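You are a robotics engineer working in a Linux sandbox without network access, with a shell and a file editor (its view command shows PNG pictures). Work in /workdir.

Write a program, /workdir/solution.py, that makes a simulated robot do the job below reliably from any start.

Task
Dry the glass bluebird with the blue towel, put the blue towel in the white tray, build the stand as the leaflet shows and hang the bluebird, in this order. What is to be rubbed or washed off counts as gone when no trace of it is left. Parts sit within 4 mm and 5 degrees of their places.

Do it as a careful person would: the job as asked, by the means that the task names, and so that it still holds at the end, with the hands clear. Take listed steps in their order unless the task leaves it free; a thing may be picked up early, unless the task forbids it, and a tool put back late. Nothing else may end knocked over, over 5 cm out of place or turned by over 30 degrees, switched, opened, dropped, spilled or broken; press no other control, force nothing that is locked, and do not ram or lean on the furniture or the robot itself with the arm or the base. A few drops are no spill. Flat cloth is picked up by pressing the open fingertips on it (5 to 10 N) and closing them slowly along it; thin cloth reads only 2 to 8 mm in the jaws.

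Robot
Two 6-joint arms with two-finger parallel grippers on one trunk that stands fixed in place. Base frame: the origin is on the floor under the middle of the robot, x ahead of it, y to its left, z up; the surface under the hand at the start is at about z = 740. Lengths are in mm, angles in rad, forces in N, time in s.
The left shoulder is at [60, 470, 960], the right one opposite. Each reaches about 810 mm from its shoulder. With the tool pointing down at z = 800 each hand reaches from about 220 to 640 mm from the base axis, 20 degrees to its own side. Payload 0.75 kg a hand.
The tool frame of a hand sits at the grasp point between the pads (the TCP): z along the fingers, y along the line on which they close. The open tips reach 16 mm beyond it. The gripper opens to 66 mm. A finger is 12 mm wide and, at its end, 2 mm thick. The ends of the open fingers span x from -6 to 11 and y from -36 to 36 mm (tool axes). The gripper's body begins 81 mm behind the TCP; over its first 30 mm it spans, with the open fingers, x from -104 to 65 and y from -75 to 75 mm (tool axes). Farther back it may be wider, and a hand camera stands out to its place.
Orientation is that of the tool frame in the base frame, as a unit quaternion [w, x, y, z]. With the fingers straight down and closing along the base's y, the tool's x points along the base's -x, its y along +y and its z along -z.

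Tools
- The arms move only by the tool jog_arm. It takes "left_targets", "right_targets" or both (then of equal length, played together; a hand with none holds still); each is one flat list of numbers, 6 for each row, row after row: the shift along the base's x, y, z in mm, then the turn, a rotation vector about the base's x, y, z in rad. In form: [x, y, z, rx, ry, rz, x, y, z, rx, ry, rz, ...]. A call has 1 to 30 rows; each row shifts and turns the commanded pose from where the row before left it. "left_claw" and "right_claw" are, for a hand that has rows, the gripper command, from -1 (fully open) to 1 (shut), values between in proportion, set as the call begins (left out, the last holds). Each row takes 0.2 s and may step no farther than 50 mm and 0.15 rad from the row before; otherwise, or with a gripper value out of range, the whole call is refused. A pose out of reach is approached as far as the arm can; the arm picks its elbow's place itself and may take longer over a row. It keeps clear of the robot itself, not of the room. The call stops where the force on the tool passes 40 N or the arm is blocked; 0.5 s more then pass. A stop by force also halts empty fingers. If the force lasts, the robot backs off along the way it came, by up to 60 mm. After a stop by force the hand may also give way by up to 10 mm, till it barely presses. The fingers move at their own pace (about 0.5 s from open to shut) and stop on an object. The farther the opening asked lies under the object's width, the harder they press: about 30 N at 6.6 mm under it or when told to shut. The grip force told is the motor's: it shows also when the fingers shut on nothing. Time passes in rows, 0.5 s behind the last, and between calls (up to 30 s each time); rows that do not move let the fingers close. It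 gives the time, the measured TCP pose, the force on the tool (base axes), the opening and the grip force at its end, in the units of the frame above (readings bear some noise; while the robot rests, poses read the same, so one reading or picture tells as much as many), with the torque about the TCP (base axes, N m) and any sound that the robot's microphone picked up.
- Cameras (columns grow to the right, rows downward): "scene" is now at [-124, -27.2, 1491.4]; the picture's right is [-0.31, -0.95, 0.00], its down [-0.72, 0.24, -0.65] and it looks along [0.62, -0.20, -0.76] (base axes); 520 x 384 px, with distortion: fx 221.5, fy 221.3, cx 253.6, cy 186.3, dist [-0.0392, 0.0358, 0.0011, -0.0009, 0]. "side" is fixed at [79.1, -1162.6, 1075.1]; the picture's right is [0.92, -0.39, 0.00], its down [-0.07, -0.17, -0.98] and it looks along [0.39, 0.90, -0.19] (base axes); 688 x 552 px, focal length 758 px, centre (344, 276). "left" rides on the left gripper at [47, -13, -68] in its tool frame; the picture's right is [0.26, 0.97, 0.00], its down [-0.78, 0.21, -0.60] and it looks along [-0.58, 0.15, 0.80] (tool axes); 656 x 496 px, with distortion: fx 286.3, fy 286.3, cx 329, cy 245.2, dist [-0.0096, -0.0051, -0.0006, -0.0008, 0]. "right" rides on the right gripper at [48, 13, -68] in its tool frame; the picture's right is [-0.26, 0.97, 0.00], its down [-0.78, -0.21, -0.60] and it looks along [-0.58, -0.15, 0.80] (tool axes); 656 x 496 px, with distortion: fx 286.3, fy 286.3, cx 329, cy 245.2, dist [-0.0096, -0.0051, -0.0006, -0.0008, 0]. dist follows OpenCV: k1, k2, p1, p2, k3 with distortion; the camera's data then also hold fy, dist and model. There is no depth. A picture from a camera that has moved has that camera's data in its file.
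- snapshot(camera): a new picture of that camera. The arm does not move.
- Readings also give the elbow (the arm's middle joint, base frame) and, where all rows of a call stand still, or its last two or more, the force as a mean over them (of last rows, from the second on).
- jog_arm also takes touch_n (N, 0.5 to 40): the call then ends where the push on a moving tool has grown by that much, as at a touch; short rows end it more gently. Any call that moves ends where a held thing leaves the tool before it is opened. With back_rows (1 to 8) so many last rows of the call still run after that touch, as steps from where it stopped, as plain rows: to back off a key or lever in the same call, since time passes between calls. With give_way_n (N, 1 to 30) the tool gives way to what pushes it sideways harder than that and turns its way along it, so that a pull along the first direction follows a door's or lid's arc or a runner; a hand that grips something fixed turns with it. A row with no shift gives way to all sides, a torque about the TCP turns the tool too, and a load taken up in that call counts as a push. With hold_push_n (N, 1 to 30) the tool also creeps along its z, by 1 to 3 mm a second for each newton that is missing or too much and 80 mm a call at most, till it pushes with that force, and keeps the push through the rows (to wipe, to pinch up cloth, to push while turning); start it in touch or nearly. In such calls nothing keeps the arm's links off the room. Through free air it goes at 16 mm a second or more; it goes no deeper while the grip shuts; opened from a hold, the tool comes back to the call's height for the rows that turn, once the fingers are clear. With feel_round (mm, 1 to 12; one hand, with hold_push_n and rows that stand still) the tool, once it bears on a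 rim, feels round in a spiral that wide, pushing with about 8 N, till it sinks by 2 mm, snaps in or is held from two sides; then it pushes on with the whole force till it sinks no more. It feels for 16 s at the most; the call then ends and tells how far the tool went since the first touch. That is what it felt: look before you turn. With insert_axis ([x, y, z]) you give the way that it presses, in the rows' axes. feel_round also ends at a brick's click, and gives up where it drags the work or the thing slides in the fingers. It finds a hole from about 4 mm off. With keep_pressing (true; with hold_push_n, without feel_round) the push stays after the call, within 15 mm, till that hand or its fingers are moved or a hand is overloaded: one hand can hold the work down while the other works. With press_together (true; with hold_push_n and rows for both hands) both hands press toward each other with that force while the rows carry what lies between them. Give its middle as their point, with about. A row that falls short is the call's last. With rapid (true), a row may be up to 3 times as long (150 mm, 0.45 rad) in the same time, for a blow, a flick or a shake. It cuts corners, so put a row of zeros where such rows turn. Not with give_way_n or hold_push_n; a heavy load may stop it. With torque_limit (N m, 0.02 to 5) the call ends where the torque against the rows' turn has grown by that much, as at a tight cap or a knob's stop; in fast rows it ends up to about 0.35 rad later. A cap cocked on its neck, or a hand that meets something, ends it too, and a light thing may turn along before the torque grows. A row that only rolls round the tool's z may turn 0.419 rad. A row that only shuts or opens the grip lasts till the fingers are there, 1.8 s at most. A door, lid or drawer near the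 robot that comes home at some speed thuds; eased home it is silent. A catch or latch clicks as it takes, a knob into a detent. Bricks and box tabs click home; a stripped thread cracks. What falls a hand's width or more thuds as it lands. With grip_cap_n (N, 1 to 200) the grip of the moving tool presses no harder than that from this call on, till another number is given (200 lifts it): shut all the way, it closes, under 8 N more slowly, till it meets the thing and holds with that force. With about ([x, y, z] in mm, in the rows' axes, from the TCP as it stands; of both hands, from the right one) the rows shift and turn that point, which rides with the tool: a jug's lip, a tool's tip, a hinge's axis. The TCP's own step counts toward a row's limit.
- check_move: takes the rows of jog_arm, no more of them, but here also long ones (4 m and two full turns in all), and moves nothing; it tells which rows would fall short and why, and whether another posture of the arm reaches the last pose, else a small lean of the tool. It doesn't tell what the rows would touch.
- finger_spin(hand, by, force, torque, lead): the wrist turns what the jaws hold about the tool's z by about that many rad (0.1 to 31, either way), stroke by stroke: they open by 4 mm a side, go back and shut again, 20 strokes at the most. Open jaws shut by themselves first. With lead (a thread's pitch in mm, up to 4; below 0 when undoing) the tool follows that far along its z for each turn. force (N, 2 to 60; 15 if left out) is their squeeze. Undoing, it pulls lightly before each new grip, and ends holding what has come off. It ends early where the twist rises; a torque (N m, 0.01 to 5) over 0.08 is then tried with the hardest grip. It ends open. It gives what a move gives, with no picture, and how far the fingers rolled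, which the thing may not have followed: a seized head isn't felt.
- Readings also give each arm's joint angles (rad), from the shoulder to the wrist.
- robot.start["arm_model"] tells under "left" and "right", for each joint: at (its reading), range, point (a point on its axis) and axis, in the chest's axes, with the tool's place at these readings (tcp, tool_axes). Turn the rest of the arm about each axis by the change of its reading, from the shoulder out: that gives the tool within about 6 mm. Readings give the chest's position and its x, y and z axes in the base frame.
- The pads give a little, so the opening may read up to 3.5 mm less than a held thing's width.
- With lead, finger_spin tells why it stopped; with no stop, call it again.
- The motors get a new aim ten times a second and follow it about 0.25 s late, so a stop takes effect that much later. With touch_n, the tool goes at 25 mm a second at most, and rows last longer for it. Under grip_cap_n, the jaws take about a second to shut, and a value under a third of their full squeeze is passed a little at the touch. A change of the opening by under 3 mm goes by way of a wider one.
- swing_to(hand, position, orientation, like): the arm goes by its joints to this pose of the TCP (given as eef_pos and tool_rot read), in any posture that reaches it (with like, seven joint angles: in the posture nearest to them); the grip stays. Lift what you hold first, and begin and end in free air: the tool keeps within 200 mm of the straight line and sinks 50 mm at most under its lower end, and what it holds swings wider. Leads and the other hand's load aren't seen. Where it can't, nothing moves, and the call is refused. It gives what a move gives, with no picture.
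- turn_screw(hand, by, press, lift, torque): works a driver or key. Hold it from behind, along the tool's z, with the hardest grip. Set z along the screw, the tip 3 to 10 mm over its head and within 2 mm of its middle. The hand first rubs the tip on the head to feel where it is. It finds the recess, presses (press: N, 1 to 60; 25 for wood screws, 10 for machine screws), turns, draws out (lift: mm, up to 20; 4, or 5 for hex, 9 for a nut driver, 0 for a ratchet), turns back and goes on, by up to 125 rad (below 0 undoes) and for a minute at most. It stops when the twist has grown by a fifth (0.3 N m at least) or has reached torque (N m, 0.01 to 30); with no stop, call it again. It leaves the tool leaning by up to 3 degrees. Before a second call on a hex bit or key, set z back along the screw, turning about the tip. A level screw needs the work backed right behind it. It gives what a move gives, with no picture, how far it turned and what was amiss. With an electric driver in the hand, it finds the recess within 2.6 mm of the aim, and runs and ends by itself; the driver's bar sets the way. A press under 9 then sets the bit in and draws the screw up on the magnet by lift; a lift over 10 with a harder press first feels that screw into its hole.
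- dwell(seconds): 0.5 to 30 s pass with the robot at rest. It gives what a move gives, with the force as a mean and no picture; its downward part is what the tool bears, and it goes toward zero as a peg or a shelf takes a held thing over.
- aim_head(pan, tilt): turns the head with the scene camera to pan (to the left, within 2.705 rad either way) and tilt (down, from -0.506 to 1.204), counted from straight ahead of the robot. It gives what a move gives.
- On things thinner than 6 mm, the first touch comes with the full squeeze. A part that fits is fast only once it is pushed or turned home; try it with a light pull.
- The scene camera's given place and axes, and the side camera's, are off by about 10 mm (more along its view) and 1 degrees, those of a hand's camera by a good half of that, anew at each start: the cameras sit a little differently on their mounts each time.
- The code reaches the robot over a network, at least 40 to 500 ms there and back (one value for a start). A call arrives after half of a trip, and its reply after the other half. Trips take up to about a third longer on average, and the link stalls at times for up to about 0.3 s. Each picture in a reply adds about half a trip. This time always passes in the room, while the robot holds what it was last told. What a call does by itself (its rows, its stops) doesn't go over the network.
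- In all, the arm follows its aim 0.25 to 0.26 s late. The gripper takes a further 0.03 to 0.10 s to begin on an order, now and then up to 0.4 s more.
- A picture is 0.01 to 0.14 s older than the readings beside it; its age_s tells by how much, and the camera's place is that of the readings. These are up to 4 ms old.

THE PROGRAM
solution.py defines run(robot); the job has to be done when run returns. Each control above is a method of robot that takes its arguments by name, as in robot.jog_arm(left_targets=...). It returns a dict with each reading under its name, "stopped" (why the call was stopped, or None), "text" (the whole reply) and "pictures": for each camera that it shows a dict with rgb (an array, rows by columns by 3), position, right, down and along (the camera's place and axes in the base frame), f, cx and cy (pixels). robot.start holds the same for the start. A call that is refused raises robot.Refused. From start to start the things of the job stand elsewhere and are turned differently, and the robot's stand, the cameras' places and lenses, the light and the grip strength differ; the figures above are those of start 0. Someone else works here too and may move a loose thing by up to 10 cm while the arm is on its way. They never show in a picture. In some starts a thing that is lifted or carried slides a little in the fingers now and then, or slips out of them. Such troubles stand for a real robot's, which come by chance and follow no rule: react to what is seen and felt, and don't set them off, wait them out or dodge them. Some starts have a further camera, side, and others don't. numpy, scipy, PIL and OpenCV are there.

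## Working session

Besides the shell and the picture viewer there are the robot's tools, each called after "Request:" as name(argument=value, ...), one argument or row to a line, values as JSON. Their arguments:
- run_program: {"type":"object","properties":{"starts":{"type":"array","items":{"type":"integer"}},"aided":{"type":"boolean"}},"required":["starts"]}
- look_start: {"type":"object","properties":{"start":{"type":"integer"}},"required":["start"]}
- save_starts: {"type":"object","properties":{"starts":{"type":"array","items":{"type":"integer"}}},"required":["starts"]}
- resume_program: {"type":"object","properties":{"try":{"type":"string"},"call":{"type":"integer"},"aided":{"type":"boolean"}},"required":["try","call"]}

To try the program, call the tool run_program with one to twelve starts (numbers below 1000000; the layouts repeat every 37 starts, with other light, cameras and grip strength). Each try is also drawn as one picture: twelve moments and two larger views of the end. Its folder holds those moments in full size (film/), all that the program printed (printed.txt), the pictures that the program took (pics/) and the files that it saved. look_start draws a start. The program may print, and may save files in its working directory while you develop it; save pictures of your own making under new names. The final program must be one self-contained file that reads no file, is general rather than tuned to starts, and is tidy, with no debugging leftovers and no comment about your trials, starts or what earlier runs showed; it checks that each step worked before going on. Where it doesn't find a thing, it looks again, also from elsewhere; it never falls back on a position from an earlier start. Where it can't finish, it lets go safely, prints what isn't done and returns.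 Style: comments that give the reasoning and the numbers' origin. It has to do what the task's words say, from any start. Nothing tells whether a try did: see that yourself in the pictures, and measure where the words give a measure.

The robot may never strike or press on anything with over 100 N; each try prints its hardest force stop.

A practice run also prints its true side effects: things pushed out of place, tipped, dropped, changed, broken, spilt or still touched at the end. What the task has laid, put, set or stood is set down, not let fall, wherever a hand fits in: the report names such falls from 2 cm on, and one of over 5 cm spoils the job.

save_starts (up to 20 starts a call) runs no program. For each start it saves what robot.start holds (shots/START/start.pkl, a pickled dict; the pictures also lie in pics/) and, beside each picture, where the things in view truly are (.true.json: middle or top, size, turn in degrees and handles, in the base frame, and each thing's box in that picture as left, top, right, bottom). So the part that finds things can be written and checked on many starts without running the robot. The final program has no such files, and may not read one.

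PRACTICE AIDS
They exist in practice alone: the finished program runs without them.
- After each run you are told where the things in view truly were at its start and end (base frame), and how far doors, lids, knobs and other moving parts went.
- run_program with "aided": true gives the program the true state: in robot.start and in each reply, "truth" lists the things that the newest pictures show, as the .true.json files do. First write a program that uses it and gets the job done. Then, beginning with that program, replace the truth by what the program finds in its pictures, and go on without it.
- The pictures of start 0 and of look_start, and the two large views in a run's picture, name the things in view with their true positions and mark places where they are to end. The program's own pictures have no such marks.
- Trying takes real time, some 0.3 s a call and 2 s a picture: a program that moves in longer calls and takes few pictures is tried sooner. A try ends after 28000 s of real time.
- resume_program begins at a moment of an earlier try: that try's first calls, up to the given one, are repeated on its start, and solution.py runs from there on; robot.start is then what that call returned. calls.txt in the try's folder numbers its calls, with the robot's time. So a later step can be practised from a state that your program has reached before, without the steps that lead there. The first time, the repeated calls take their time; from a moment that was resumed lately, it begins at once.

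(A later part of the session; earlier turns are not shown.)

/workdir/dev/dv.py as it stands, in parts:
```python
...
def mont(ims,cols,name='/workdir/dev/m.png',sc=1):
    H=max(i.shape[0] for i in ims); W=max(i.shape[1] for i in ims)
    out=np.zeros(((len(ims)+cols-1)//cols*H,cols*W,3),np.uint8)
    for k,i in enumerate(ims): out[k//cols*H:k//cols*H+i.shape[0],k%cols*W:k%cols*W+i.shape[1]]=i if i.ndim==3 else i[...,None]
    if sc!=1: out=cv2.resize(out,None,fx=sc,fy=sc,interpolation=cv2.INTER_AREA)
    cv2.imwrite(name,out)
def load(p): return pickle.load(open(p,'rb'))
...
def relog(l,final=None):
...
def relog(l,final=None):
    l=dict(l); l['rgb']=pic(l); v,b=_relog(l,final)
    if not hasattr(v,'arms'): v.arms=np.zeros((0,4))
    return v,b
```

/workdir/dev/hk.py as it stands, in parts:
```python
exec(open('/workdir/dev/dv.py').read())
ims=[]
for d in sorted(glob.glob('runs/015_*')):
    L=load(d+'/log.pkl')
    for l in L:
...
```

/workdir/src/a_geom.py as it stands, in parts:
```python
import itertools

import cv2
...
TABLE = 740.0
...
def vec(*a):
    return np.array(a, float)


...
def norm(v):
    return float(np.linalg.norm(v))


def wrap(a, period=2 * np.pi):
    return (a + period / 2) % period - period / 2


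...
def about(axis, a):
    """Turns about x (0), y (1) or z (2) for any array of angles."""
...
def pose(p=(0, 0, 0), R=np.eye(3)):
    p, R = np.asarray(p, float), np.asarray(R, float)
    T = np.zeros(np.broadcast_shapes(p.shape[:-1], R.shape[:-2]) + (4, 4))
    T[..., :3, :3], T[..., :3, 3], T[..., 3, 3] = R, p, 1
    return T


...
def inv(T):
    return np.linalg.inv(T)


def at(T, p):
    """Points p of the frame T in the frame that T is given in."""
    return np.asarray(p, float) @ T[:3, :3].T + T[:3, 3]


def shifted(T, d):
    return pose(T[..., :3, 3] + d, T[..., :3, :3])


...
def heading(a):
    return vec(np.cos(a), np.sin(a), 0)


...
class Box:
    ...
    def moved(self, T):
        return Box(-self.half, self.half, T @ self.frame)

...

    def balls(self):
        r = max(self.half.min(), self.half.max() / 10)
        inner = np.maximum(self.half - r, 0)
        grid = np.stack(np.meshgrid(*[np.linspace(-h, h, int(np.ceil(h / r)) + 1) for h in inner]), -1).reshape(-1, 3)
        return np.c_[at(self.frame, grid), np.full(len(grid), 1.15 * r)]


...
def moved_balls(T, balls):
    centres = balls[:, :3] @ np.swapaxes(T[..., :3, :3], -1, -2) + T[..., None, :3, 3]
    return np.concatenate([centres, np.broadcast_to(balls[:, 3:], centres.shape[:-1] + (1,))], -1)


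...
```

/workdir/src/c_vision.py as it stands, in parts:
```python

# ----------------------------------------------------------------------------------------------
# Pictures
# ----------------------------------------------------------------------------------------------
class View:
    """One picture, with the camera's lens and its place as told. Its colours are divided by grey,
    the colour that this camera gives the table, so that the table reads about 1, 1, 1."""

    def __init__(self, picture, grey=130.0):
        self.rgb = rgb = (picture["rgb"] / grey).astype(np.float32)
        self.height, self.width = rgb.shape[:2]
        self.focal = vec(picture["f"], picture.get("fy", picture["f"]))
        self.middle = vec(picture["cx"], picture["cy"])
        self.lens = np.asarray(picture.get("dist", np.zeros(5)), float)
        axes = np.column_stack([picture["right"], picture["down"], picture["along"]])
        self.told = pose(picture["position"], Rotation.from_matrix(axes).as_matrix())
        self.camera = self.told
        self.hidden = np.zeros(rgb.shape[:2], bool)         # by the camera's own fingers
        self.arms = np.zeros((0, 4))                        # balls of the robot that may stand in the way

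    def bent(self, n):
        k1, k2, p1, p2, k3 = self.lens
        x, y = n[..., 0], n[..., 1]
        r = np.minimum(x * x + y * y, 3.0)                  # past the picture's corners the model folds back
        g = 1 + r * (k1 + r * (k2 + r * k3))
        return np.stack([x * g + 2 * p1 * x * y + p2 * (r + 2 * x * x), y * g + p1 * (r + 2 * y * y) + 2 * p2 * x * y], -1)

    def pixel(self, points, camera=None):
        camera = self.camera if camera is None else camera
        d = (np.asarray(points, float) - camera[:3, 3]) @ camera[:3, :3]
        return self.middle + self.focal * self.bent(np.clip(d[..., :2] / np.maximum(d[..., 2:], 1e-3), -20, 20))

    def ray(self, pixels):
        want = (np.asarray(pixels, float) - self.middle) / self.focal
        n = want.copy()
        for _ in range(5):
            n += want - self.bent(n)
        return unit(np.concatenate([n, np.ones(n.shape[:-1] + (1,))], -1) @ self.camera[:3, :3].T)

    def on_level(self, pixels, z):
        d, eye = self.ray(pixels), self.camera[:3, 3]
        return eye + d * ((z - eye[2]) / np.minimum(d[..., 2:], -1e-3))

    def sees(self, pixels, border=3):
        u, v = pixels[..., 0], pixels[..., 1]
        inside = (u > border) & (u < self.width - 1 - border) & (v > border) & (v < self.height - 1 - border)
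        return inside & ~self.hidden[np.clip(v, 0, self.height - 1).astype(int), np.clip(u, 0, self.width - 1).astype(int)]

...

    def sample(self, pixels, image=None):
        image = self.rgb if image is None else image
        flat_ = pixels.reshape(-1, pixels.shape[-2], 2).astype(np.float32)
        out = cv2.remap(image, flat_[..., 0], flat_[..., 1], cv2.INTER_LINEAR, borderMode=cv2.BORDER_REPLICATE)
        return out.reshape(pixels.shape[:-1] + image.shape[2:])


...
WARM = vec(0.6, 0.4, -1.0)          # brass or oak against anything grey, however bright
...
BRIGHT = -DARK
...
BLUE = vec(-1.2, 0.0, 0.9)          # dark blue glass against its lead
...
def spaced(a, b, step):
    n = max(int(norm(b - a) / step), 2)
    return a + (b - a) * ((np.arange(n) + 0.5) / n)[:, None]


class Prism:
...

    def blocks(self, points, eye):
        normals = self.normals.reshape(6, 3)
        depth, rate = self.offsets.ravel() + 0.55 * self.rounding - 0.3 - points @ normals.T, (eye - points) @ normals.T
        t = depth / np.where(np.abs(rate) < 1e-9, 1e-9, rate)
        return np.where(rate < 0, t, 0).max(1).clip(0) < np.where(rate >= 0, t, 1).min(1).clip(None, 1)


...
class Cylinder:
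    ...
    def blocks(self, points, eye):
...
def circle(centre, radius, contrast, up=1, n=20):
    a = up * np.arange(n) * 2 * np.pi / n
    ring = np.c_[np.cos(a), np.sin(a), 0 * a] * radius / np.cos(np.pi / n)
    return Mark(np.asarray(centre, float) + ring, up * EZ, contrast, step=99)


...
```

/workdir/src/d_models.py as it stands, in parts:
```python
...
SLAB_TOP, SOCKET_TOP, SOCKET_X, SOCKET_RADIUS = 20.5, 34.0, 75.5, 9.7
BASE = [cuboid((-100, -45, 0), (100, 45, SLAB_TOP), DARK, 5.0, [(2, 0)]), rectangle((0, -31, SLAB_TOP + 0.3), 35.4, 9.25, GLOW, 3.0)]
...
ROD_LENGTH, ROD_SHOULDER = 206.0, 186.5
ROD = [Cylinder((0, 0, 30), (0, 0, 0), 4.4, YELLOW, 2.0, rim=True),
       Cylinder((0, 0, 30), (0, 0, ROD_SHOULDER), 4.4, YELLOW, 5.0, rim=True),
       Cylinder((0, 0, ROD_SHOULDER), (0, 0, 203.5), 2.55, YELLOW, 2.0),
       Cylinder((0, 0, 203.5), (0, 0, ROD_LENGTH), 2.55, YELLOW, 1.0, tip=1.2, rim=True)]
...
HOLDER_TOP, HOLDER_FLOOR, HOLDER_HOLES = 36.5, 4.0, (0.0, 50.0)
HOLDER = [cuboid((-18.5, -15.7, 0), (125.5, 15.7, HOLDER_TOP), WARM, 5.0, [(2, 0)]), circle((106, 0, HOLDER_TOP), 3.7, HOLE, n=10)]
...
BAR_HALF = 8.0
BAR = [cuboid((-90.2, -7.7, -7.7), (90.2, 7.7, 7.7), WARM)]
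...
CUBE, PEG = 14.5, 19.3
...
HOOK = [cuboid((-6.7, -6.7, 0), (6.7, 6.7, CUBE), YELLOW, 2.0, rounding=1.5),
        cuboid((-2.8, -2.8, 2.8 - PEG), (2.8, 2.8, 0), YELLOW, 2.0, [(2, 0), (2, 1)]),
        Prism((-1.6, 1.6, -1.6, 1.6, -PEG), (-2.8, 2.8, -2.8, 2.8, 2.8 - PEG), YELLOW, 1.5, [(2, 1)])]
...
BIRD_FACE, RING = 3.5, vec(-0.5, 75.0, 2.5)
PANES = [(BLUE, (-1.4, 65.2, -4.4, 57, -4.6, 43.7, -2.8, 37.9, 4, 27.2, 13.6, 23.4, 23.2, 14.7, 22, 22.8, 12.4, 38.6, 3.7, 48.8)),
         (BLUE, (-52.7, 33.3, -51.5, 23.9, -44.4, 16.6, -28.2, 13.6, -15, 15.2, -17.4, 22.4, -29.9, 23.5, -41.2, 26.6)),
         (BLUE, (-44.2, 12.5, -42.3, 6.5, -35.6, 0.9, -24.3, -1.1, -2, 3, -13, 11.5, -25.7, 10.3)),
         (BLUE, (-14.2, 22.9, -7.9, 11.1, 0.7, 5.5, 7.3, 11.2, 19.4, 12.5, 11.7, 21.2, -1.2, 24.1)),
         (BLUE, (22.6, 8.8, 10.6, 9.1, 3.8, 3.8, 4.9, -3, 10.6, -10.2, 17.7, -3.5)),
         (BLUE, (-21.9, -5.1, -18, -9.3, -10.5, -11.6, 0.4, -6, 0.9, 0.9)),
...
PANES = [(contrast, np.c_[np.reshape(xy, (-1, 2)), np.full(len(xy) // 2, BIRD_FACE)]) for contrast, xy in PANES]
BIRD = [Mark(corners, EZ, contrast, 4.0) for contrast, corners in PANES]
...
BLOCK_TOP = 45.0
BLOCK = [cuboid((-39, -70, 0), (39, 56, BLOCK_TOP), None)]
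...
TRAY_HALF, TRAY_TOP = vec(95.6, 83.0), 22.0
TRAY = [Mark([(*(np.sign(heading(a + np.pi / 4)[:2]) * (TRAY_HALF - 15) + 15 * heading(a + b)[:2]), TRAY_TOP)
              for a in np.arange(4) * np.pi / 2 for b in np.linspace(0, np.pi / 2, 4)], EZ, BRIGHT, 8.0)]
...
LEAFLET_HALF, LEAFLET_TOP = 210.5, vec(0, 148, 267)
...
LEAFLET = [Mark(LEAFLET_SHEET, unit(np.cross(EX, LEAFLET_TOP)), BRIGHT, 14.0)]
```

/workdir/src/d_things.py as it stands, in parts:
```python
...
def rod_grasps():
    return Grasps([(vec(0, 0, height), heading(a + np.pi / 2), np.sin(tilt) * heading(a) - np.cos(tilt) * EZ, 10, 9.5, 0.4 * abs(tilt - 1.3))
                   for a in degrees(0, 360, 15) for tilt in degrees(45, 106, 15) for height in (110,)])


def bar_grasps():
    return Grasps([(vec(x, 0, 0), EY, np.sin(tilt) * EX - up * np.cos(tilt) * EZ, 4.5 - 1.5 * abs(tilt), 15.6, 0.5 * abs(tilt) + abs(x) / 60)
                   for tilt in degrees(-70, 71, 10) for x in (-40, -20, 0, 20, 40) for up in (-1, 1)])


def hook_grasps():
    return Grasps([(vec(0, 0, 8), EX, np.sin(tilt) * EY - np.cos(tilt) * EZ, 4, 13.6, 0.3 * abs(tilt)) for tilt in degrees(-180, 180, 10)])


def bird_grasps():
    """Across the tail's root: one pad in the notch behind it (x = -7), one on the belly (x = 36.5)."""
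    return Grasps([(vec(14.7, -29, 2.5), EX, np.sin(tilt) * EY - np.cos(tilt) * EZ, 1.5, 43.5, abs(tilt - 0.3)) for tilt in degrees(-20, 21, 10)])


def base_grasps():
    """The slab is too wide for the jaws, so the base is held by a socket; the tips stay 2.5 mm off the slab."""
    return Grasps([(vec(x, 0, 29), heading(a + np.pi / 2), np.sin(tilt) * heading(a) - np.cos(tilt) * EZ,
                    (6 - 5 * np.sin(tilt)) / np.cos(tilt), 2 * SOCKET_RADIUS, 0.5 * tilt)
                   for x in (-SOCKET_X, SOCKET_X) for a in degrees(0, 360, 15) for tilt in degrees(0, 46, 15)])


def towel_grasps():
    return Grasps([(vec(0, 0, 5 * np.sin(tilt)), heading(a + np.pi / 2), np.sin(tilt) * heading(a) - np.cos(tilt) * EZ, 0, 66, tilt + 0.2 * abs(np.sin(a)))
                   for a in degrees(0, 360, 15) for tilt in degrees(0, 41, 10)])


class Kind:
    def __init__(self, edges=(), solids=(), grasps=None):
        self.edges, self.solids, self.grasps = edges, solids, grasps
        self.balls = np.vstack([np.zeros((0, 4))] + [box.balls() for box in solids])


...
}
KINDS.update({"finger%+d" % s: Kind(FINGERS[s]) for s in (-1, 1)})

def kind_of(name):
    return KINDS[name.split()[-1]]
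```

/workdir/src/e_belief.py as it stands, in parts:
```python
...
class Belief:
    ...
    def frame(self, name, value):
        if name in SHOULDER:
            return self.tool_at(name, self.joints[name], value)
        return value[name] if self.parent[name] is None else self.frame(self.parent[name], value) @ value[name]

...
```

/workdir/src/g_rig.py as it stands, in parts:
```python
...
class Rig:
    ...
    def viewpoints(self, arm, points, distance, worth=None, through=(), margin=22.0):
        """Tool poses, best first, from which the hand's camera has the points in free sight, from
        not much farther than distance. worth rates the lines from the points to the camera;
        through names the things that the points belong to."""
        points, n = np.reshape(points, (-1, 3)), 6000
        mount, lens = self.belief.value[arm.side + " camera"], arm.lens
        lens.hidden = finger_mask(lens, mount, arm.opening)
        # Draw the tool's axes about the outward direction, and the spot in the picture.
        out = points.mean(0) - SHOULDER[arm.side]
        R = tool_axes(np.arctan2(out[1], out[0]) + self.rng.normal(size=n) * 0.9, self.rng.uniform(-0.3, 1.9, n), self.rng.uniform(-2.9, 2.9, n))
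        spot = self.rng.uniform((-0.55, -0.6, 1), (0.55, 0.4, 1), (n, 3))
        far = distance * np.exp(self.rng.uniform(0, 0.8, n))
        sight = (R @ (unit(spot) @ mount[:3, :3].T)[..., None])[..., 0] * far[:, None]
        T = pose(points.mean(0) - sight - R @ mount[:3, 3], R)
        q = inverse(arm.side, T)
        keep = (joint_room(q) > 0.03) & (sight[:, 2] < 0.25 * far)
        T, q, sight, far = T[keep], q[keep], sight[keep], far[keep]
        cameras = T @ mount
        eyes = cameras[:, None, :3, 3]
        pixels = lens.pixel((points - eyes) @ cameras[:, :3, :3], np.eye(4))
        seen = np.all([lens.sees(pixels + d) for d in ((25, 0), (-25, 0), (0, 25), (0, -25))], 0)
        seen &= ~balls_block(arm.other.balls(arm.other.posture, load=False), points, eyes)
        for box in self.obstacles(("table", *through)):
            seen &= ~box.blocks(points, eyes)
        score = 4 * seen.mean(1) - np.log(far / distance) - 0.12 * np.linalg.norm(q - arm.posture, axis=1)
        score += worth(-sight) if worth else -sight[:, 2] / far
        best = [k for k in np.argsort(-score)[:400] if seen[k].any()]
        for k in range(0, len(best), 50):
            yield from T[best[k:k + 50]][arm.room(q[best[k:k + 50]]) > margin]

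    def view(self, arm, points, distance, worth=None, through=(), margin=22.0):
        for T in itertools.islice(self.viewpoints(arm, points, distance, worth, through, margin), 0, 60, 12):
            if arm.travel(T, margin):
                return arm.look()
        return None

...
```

View /workdir/dev/m2.png

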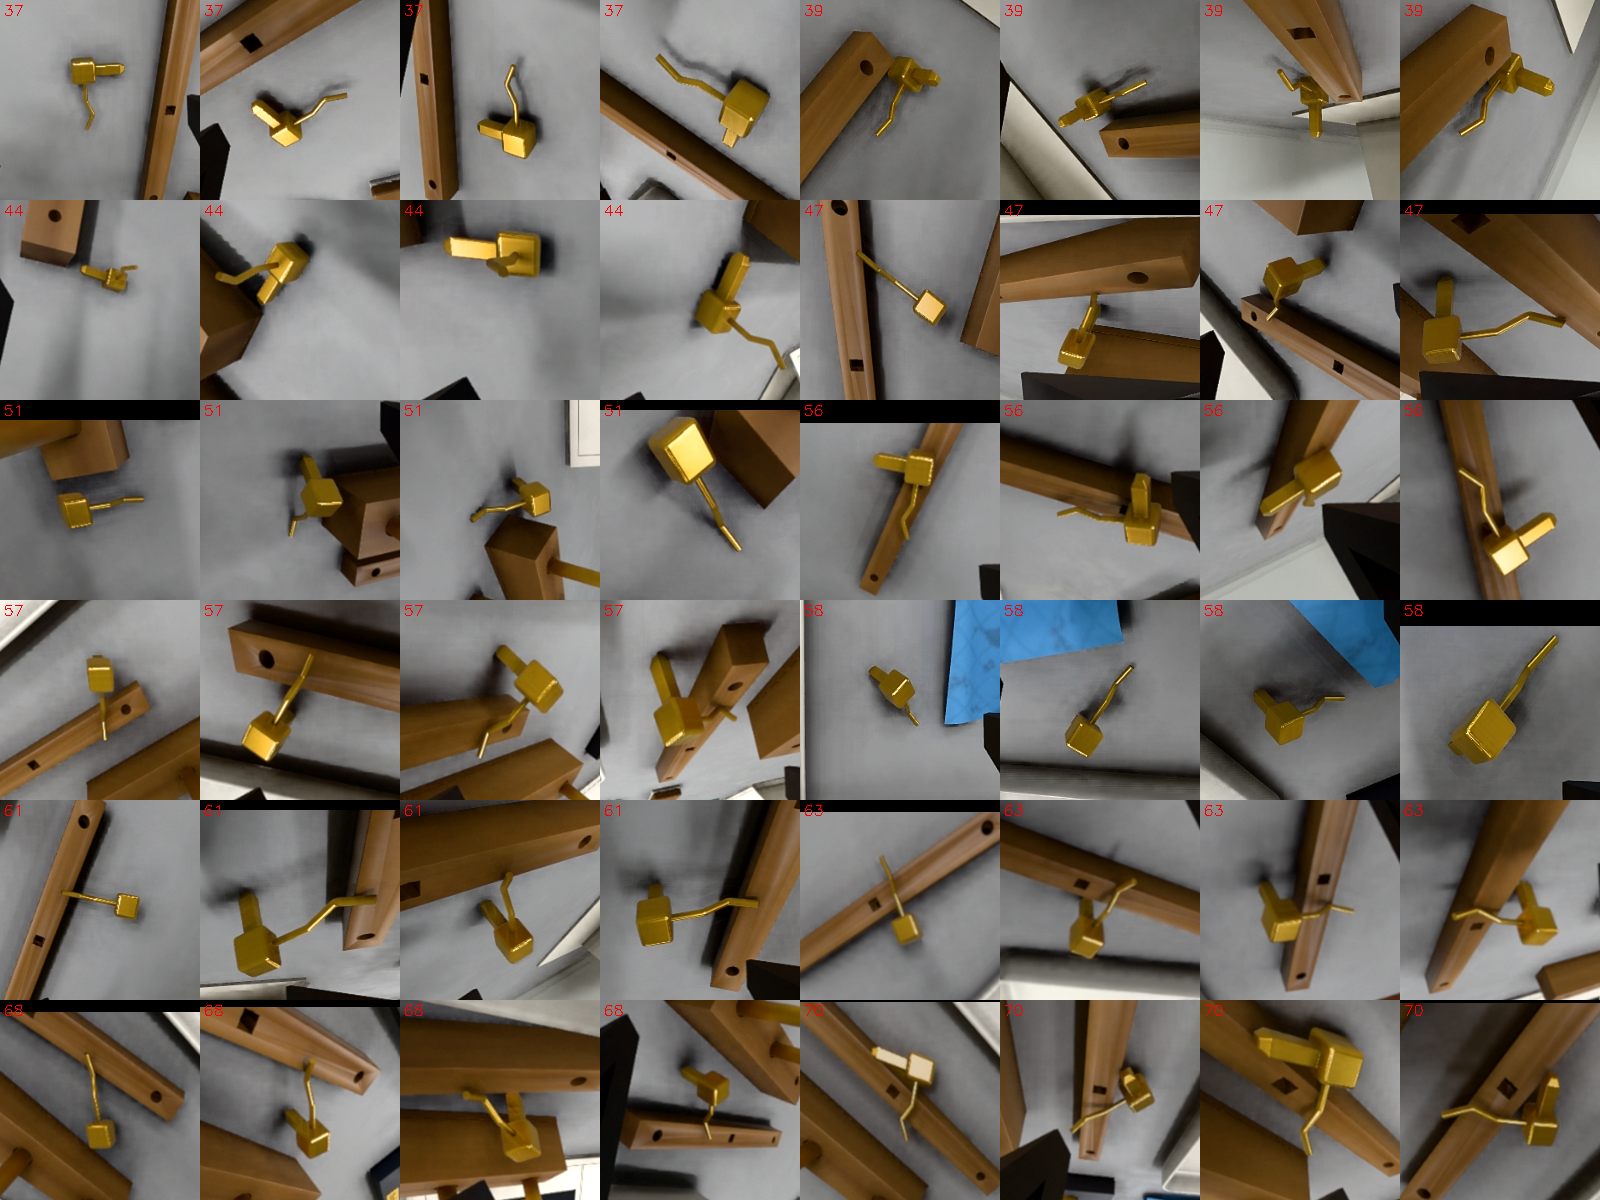

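View /workdir/dev/m.png

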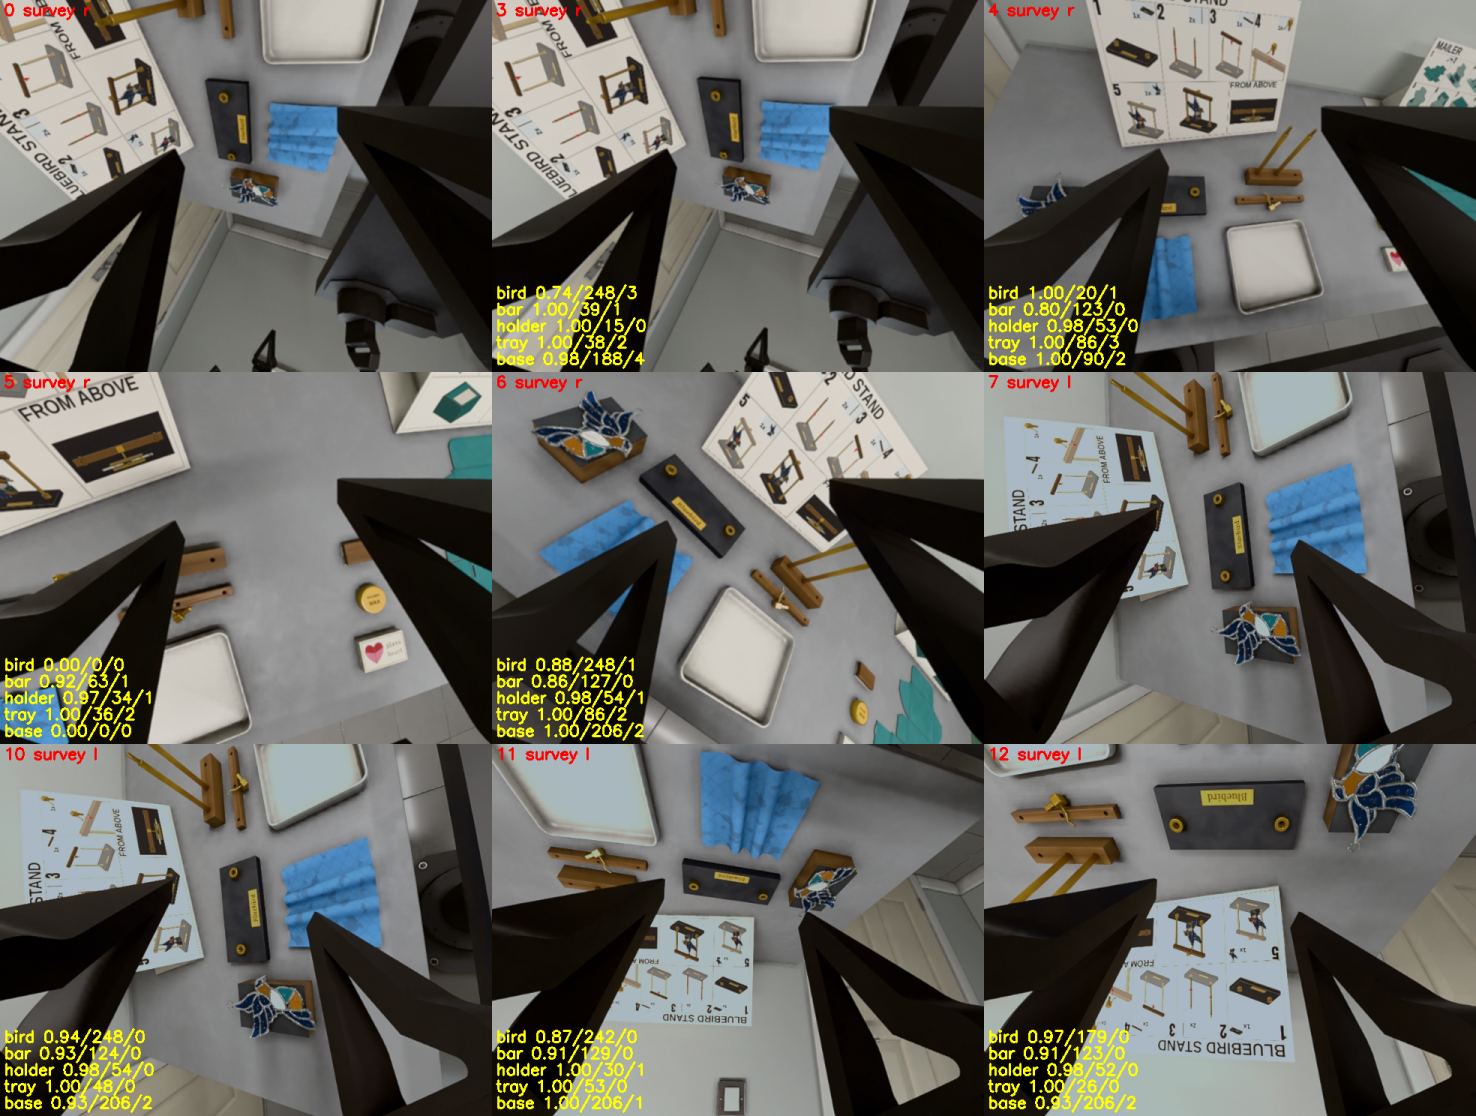

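```bash
cd /workdir && python3 - <<'E'
s=open('src/a_geom.py').read()
s=s.replace('''import itertools
''','''import functools
import itertools
''')
old=s[s.index('    def blocks(self, points, eye):\n        """Whether it lies'):s.index('    def balls(self):')]
new='''    def entry(self, points, ways, grow=0.0):
        """After how many times its way each point enters the box; infinite if it never does."""
        a, d = (points - self.frame[:3, 3]) @ self.frame[:3, :3], ways @ self.frame[:3, :3] + 1e-9
        t0, t1 = (-self.half - grow - a) / d, (self.half + grow - a) / d
        first = np.minimum(t0, t1).max(-1).clip(0)
        return np.where(first < np.maximum(t0, t1).min(-1), first, np.inf)

'''
s=s.replace(old,new)
s=s.replace('''def wrap(a,''','''def ramp(x, zero, one):
    return np.clip((x - zero) / (one - zero), 0, 1)


def wrap(a,''')
s=s.replace('''    """Points p of the frame T in the frame that T is given in."""
    return np.asarray(p, float) @ T[:3, :3].T + T[:3, 3]
''','''    """Points p of the frame T (or of each of an array of frames) in the frame that T is given in."""
    return np.asarray(p, float) @ np.swapaxes(T[..., :3, :3], -1, -2) + (T[:3, 3] if T.ndim == 2 else T[..., None, :3, 3])
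''')
s=s.replace('''    centres = balls[:, :3] @ np.swapaxes(T[..., :3, :3], -1, -2) + T[..., None, :3, 3]
''','''    centres = at(T, balls[:, :3])
''')
open('src/a_geom.py','w').write(s)
s=open('src/g_rig.py').read()
s=s.replace("seen &= ~box.blocks(points, eyes)","seen &= box.entry(points, eyes - points) > 1")
open('src/g_rig.py','w').write(s)
s=open('src/c_vision.py').read()
s=s.replace('''        self.rgb = rgb = (picture["rgb"] / grey).astype(np.float32)
''','''        # Cutting all channels where the first one overflows keeps a blinding white neutral.
        self.rgb = rgb = np.minimum(picture["rgb"] / grey, np.min(255 / grey)).astype(np.float32)
''')
s=s.replace('''    def sample(self, pixels, image=None):''','''    @functools.cached_property
    def colours(self):
        """For each pixel how far (0 to 1) it belongs to each class. Oak and brass are both warm;
        green lies about halfway from blue to red in oak and three quarters of the way in brass."""
        r, g, b = np.moveaxis(cv2.GaussianBlur(self.rgb, (0, 0), 0.6), -1, 0)
        light, warm = (r + g + b) / 3, ramp((r - b) / (r + 0.1), 0.22, 0.42)
        blue = ramp((b - r) / (b + 0.1), 0.25, 0.42) * ramp((b - g) / (b + 0.1), 0.08, 0.18)
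        return {"warm": warm, "brass": warm * ramp((g - b) / np.maximum(r - b, 0.01), 0.56, 0.66),
                "blue": blue * ramp(b, 0.6, 0.8), "navy": blue * ramp(g, 0.7, 0.5),
                "dark": ramp(light, 0.66, 0.46) * (1 - warm), "white": ramp(light, 1.05, 1.3) * (1 - warm) * (1 - blue)}

    def sample(self, pixels, image=None):''')
open('src/c_vision.py','w').write(s)

s=open('src/d_things.py').read()
old=s[s.index('class Kind:'):s.index('KINDS.update')]
new='''# ----------------------------------------------------------------------------------------------
# What the things look like from afar: groups of points that should show a colour class, or not
# ----------------------------------------------------------------------------------------------
def grid(xs, ys, z):
    return np.array([(x, y, z) for x in xs for y in ys], float)


def border(x0, x1, y0, y1, z, step):
    corners = np.array([(x0, y0, z), (x1, y0, z), (x1, y1, z), (x0, y1, z)], float)
    return np.vstack([spaced(a, b, step) for a, b in zip(corners, np.roll(corners, -1, 0))])


def pane_middles(contrast):
    return np.array([share * corners[k] + (1 - share) * corners.mean(0) for c, corners in PANES if c is contrast
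                     for share, k in ((0.35, 0), (0.35, len(corners) // 2))])


def on_sheet(points):
    return at(SHEET_FRAME, points[:, [0, 2, 1]])


SHEET_FRAME = pose(R=about(0, -np.arctan2(LEAFLET_TOP[1], LEAFLET_TOP[2])))
LOOKS = {
    "base": [("warm", grid(range(-28, 29, 14), (-35, -27), SLAB_TOP)), ("dark", border(-92, 92, -17, 38, SLAB_TOP, 22)),
             ("warm", np.array([(x, 0, SOCKET_TOP) + 7 * heading(a) for x in (-SOCKET_X, SOCKET_X) for a in range(6)])),
             ("not dark", border(-116, 116, -61, 61, 10, 24))],
    "upright": [("brass", spaced(vec(0, 0, 0), vec(0, 0, ROD_LENGTH), 10)),
                ("not brass", np.vstack([spaced(vec(*d, 0), vec(*d, ROD_LENGTH), 30) for d in ((0, 13), (0, -13))]))],
    "holder": [("warm", border(-13, 120, -9, 9, 30, 16)), ("not warm", border(-38, 145, -36, 36, 18, 20)),
               *[("warm", spaced(vec(x, 0, 60), vec(x, 0, 180), 15)) for x in HOLDER_HOLES]],
    "bar": [("warm", border(-86, 86, -4, 4, 4, 12)), ("not warm", border(-103, 103, -21, 21, 0, 14))],
    "bird": [("navy", pane_middles(BLUE)), ("warm", pane_middles(WARM)), ("not dark", pane_middles(BRIGHT)),
             ("not navy", border(-62, 56, -90, 78, BIRD_FACE, 24))],
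    "tray": [("white", grid(range(-75, 76, 25), range(-60, 61, 24), 5)), ("not white", border(-112, 112, -100, 100, 12, 22))],
    "leaflet": [("white", on_sheet(border(-200, 200, 12, 290, 0, 25))), ("not white", grid(range(-200, 201, 20), (-14,), 0)),
                ("not white", on_sheet(grid((-226, 226), range(0, 61, 15), 0))), ("not white", on_sheet(grid((105, 135, 165), (45, 70), 0)))],
}


class Kind:
    """rests: the ways it may lie on the table. twins: the poses that look much the same from afar."""

    def __init__(self, edges=(), solids=(), grasps=None, rests=(np.eye(4),), twins=()):
        self.edges, self.solids, self.grasps, self.rests, self.twins = edges, solids, grasps, np.array(rests), (np.eye(4), *twins)
        self.balls = np.vstack([np.zeros((0, 4))] + [box.balls() for box in solids])


KINDS = {
    "base": Kind(BASE, [Box((-100, -45, 0), (100, 45, SLAB_TOP))]
                 + [Box((x - 9.7, -9.7, SLAB_TOP), (x + 9.7, 9.7, SOCKET_TOP)) for x in (-SOCKET_X, SOCKET_X)], base_grasps()),
    "upright": Kind(ROD, [Box((-4.5, -4.5, z), (4.5, 4.5, z + ROD_LENGTH / 2)) for z in (0, ROD_LENGTH / 2)], rod_grasps(),
                    [pose((0, 0, 4.7), about(1, np.pi / 2))], [pose((0, 0, ROD_LENGTH), about(0, np.pi))]),
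    "holder": Kind(HOLDER, [Box((-19, -16, 0), (126, 16, HOLDER_TOP))]),
    "bar": Kind(BAR, [Box((x, -8, -8), (x + 90, 8, 8)) for x in (-90, 0)], bar_grasps(), [pose((0, 0, BAR_HALF))], [pose(R=about(0, np.pi / 2))]),
    "hook": Kind(HOOK, [Box((-6.7, -6.7, 0), (6.7, 6.7, CUBE)), Box((-3, -3, -PEG), (3, 3, 0)), Box((-1.5, -43, 0), (1.5, -6.7, 7.5))], hook_grasps()),
    "bird": Kind(BIRD, [Box((-53, -12, 0), (47, 36, 5)), Box((-8, 36, 0), (22, 66, 5)), Box((-7, 66, 1), (6, 82, 4)),
                        Box((-3, -46, 0), (33, -12, 5)), Box((-25, -82, 0), (33, -46, 5))], bird_grasps(), [pose((0, 0, BLOCK_TOP))]),
    "block": Kind(BLOCK, [Box((-39, -70, 0), (39, 56, BLOCK_TOP))]),
    "tray": Kind(TRAY, [Box((*-TRAY_HALF, 0), (*TRAY_HALF, TRAY_TOP + 2))], twins=[pose(R=about(2, np.pi / 2))]),
    "towel": Kind((), [Box((-75, -85, 0), (75, 85, 25))], towel_grasps()),
    "leaflet": Kind(LEAFLET, [Box((-LEAFLET_HALF, -3, 0), (LEAFLET_HALF, 60, norm(LEAFLET_TOP)), SHEET_FRAME)]),
}
'''
s=s.replace(old,new)
open('src/d_things.py','w').write(s)
E
cat > src/d_things_search.py <<'E'


# ----------------------------------------------------------------------------------------------
# Searching a picture for a thing, with no guess of where it is
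# ----------------------------------------------------------------------------------------------
def on_table(p):
    """The part of the table that the arms can work on."""
    return (p[..., 0] > 190) & (p[..., 0] < 900) & (p[..., 1] > -850) & (p[..., 1] < 560)


def climb(poses, score, steps, rng, keep=60):
    """Random hill climbing from the best of the poses; steps gives each round's spread."""
    values = score(poses)
    for spread in steps:
        best = np.argsort(-values)[:keep]
        poses, values, keep = poses[best], values[best], max(8, int(0.8 * keep))
        d = rng.normal(size=(600 // len(best), len(best), 6)) * spread
        tried = pose(poses[:, :3, 3] + d[..., :3], about(2, d[..., 5]) @ about(1, d[..., 4]) @ about(0, d[..., 3]) @ poses[:, :3, :3])
        tried = np.concatenate([poses[None], tried])
        values = score(tried.reshape(-1, 4, 4)).reshape(len(tried), -1)
        poses, values = tried[values.argmax(0), np.arange(len(best))], values.max(0)
    order = np.argsort(-values)
    return poses[order], values[order]


class Search:
    """A view together with the depth at which known things and the other arm cover it."""

    def __init__(self, view, boxes, rng):
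        self.view, self.rng, self.eye = view, rng, view.camera[:3, 3]
        rays = view.ray(np.mgrid[1.5:view.width:4, 1.5:view.height:4].T)
        depth = np.min([np.full(rays.shape[:2], 1e4)] + [box.entry(self.eye, rays, 3.0) for box in boxes], 0)
        for *centre, radius in view.arms:
            along = rays @ (centre - self.eye)
            depth[(along > 0) & (norm(centre - self.eye) ** 2 - along ** 2 < radius ** 2)] = 0
        self.depth = np.where(view.hidden, 0, cv2.resize(depth, (view.width, view.height), interpolation=cv2.INTER_NEAREST))
        self.depth[[0, -1]] = self.depth[:, [0, -1]] = 0

    def read(self, points, image, behind=20.0):
        """The image at the points, and whether these are in sight. What is known hides a point
        unless it lies more than behind past it, for there the colour is that thing's own."""
        u, v = np.moveaxis(np.clip(self.view.pixel(points) + 0.5, 0, (self.view.width - 1, self.view.height - 1)).astype(int), -1, 0)
        return image[v, u], self.depth[v, u] > np.linalg.norm(points - self.eye, axis=-1) + behind

    def likeness(self, kind, poses):
        """From 0 to 1; a geometric mean, so that each group must agree. Unseen points give 0.45."""
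        logs = []
        for colour, points in LOOKS[kind]:
            values, seen = self.read(at(poses, points), self.view.colours[colour.split()[-1]])
            logs.append(np.log(0.03 + np.where(seen, 1 - values if colour.startswith("not") else values, 0.45).mean(-1)))
        return np.exp(np.mean(logs, 0)) - 0.03

    def find(self, kind, rests):
        """The likeliest pose and its likeness. Each guess puts a point of the first group on a
        pixel of its colour."""
        colour, points = LOOKS[kind][0]
        pixels, n = np.argwhere((self.view.colours[colour] > 0.5) & (self.depth > 0))[:, ::-1], 5000
        spots = self.view.on_level(pixels, TABLE + at(rests[0], points)[:, 2].mean())
        # Far pixels cover more of the table, so they are drawn more often.
        chance = (on_table(spots) & self.read(spots, self.depth)[1]) * ((spots - self.eye) ** 2).sum(1)
        if not chance.any():
            return None, 0.0
        guess = pose(R=about(2, self.rng.uniform(-np.pi, np.pi, n))) @ rests[self.rng.integers(len(rests), size=n)]
        offsets = at(guess, points)[np.arange(n), self.rng.integers(len(points), size=n)]
        spots = self.view.on_level(self.rng.choice(pixels, n, p=chance / chance.sum()), TABLE + offsets[:, 2:])
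        size = np.linalg.norm(points - points.mean(0), axis=1).max() + 40
        middle = pose(np.vstack([p for _, p in LOOKS[kind]]).mean(0))       # turn about the middle
        poses, values = climb(shifted(guess, spots - offsets) @ middle, lambda T: self.likeness(kind, T @ inv(middle)) * on_table(T[:, :3, 3]),
                              [s * vec(1, 1, 0, 0, 0, 1.3 / size) for s in (14, 12, 10, 8, 6, 5, 4, 3, 2, 1.5)], self.rng)
        return poses[0] @ inv(middle), float(values[0])
E
cat > dev/ts.py <<'E'
exec(open('/workdir/dev/dv.py').read())
import time,json
rng=np.random.default_rng(0); kinds=sys.argv[1].split(','); res={k:[] for k in kinds}; bad=[]
for d in sorted(glob.glob('runs/015_*')):
    L=load(d+'/log.pkl'); fin=L[-1]
    for i,l in enumerate(L):
        if l['name']!='survey' or not l['fits']: continue
        v,b=relog(l); v.rgb=np.minimum(v.rgb,v.rgb.max((0,1)).min()); cam=l['fits'][-1]['camera']
        vt,bt=relog(l,fin)
        for k in kinds:
            t0=time.time()
            known=[n for n in sys.argv[2].split(',') if n and n!=k] if len(sys.argv)>2 else []
            S=Search(v,[bx.moved(b[n]) for n in known for bx in kind_of(n).solids],rng); T,sc=S.find(k,KINDS[k].rests)
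            P=np.vstack([p for _,p in LOOKS[k]]); true=fin['value'][k]
            px=v.pixel(at(true,P),cam); vis=v.sees(px).mean()
            err=999 if T is None else min(np.linalg.norm(v.pixel(at(T@pose(R=about(2,a)),P))-px,axis=1).mean() for a in {'bar':(0,np.pi),'tray':np.arange(4)*np.pi/2}.get(k,(0,)))
            res[k].append((sc,err,vis,time.time()-t0))
            if (err>12 and sc>.66) or (vis>.9 and (sc<.7 or err>12)):
                im=np.clip(v.rgb[...,::-1]*135,0,255).astype(np.uint8).copy()
                if T is not None:
                  for c,p in LOOKS[k]:
                    for u in v.pixel(at(T,p)): cv2.circle(im,(int(u[0]),int(u[1])),2,(0,0,255) if c[:3]=='not' else (0,255,0),-1)
                bad.append(cv2.putText(im,'%s %d %s %.2f e%.0f'%(d[-2:],i,k,sc,err),(5,25),0,.9,(0,255,255),2))
for k,r in res.items():
    r=np.array(r); ok=r[:,1]<12
    print(k,'t%.2f'%r[:,3].mean(),'full views',(r[:,2]>.9).sum(),'found',(ok&(r[:,2]>.9)).sum(),'right scores',np.percentile(r[ok&(r[:,2]>.9),0],[0,10,50,90]) if (ok&(r[:,2]>.9)).any() else None,'wrong top',np.sort(r[~ok,0])[-6:])
print(len(bad))
if bad: mont(bad[:20],5,sc=.48)
E
python3 dev/ts.py base,bird,tray,holder
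```

```text
base t0.11 full views 64 found 63 right scores [0.87 0.95 0.99 1.  ] wrong top [0.65 0.66 0.67 0.69 0.77 0.83]
bird t0.08 full views 49 found 45 right scores [0.65 0.76 0.91 0.99] wrong top [0.72 0.72 0.73 0.74 0.75 0.76]
tray t0.14 full views 29 found 20 right scores [0.9  0.92 0.98 1.  ] wrong top [0.98 0.98 0.98 0.99 1.   1.  ]
holder t0.10 full views 46 found 39 right scores [0.9  0.91 0.98 1.  ] wrong top [0.9  0.9  0.9  0.97 0.97 1.  ]
99
```

```bash
cd /workdir && ls src && python3 dev/ts.py base,bird,holder
```

```text
a_geom.py
c_vision.py
d_models.py
d_things.py
d_things_search.py
e_belief.py
f_arm.py
g_rig.py
h_hands.py
base t0.11 full views 64 found 64 right scores [0.86 0.96 0.99 1.  ] wrong top [0.65 0.65 0.67 0.69 0.83]
bird t0.08 full views 49 found 45 right scores [0.66 0.76 0.92 0.99] wrong top [0.72 0.73 0.73 0.74 0.75 0.76]
holder t0.09 full views 46 found 42 right scores [0.88 0.91 0.98 1.  ] wrong top [0.9  0.9  0.91 0.97 0.98 1.  ]
43
```

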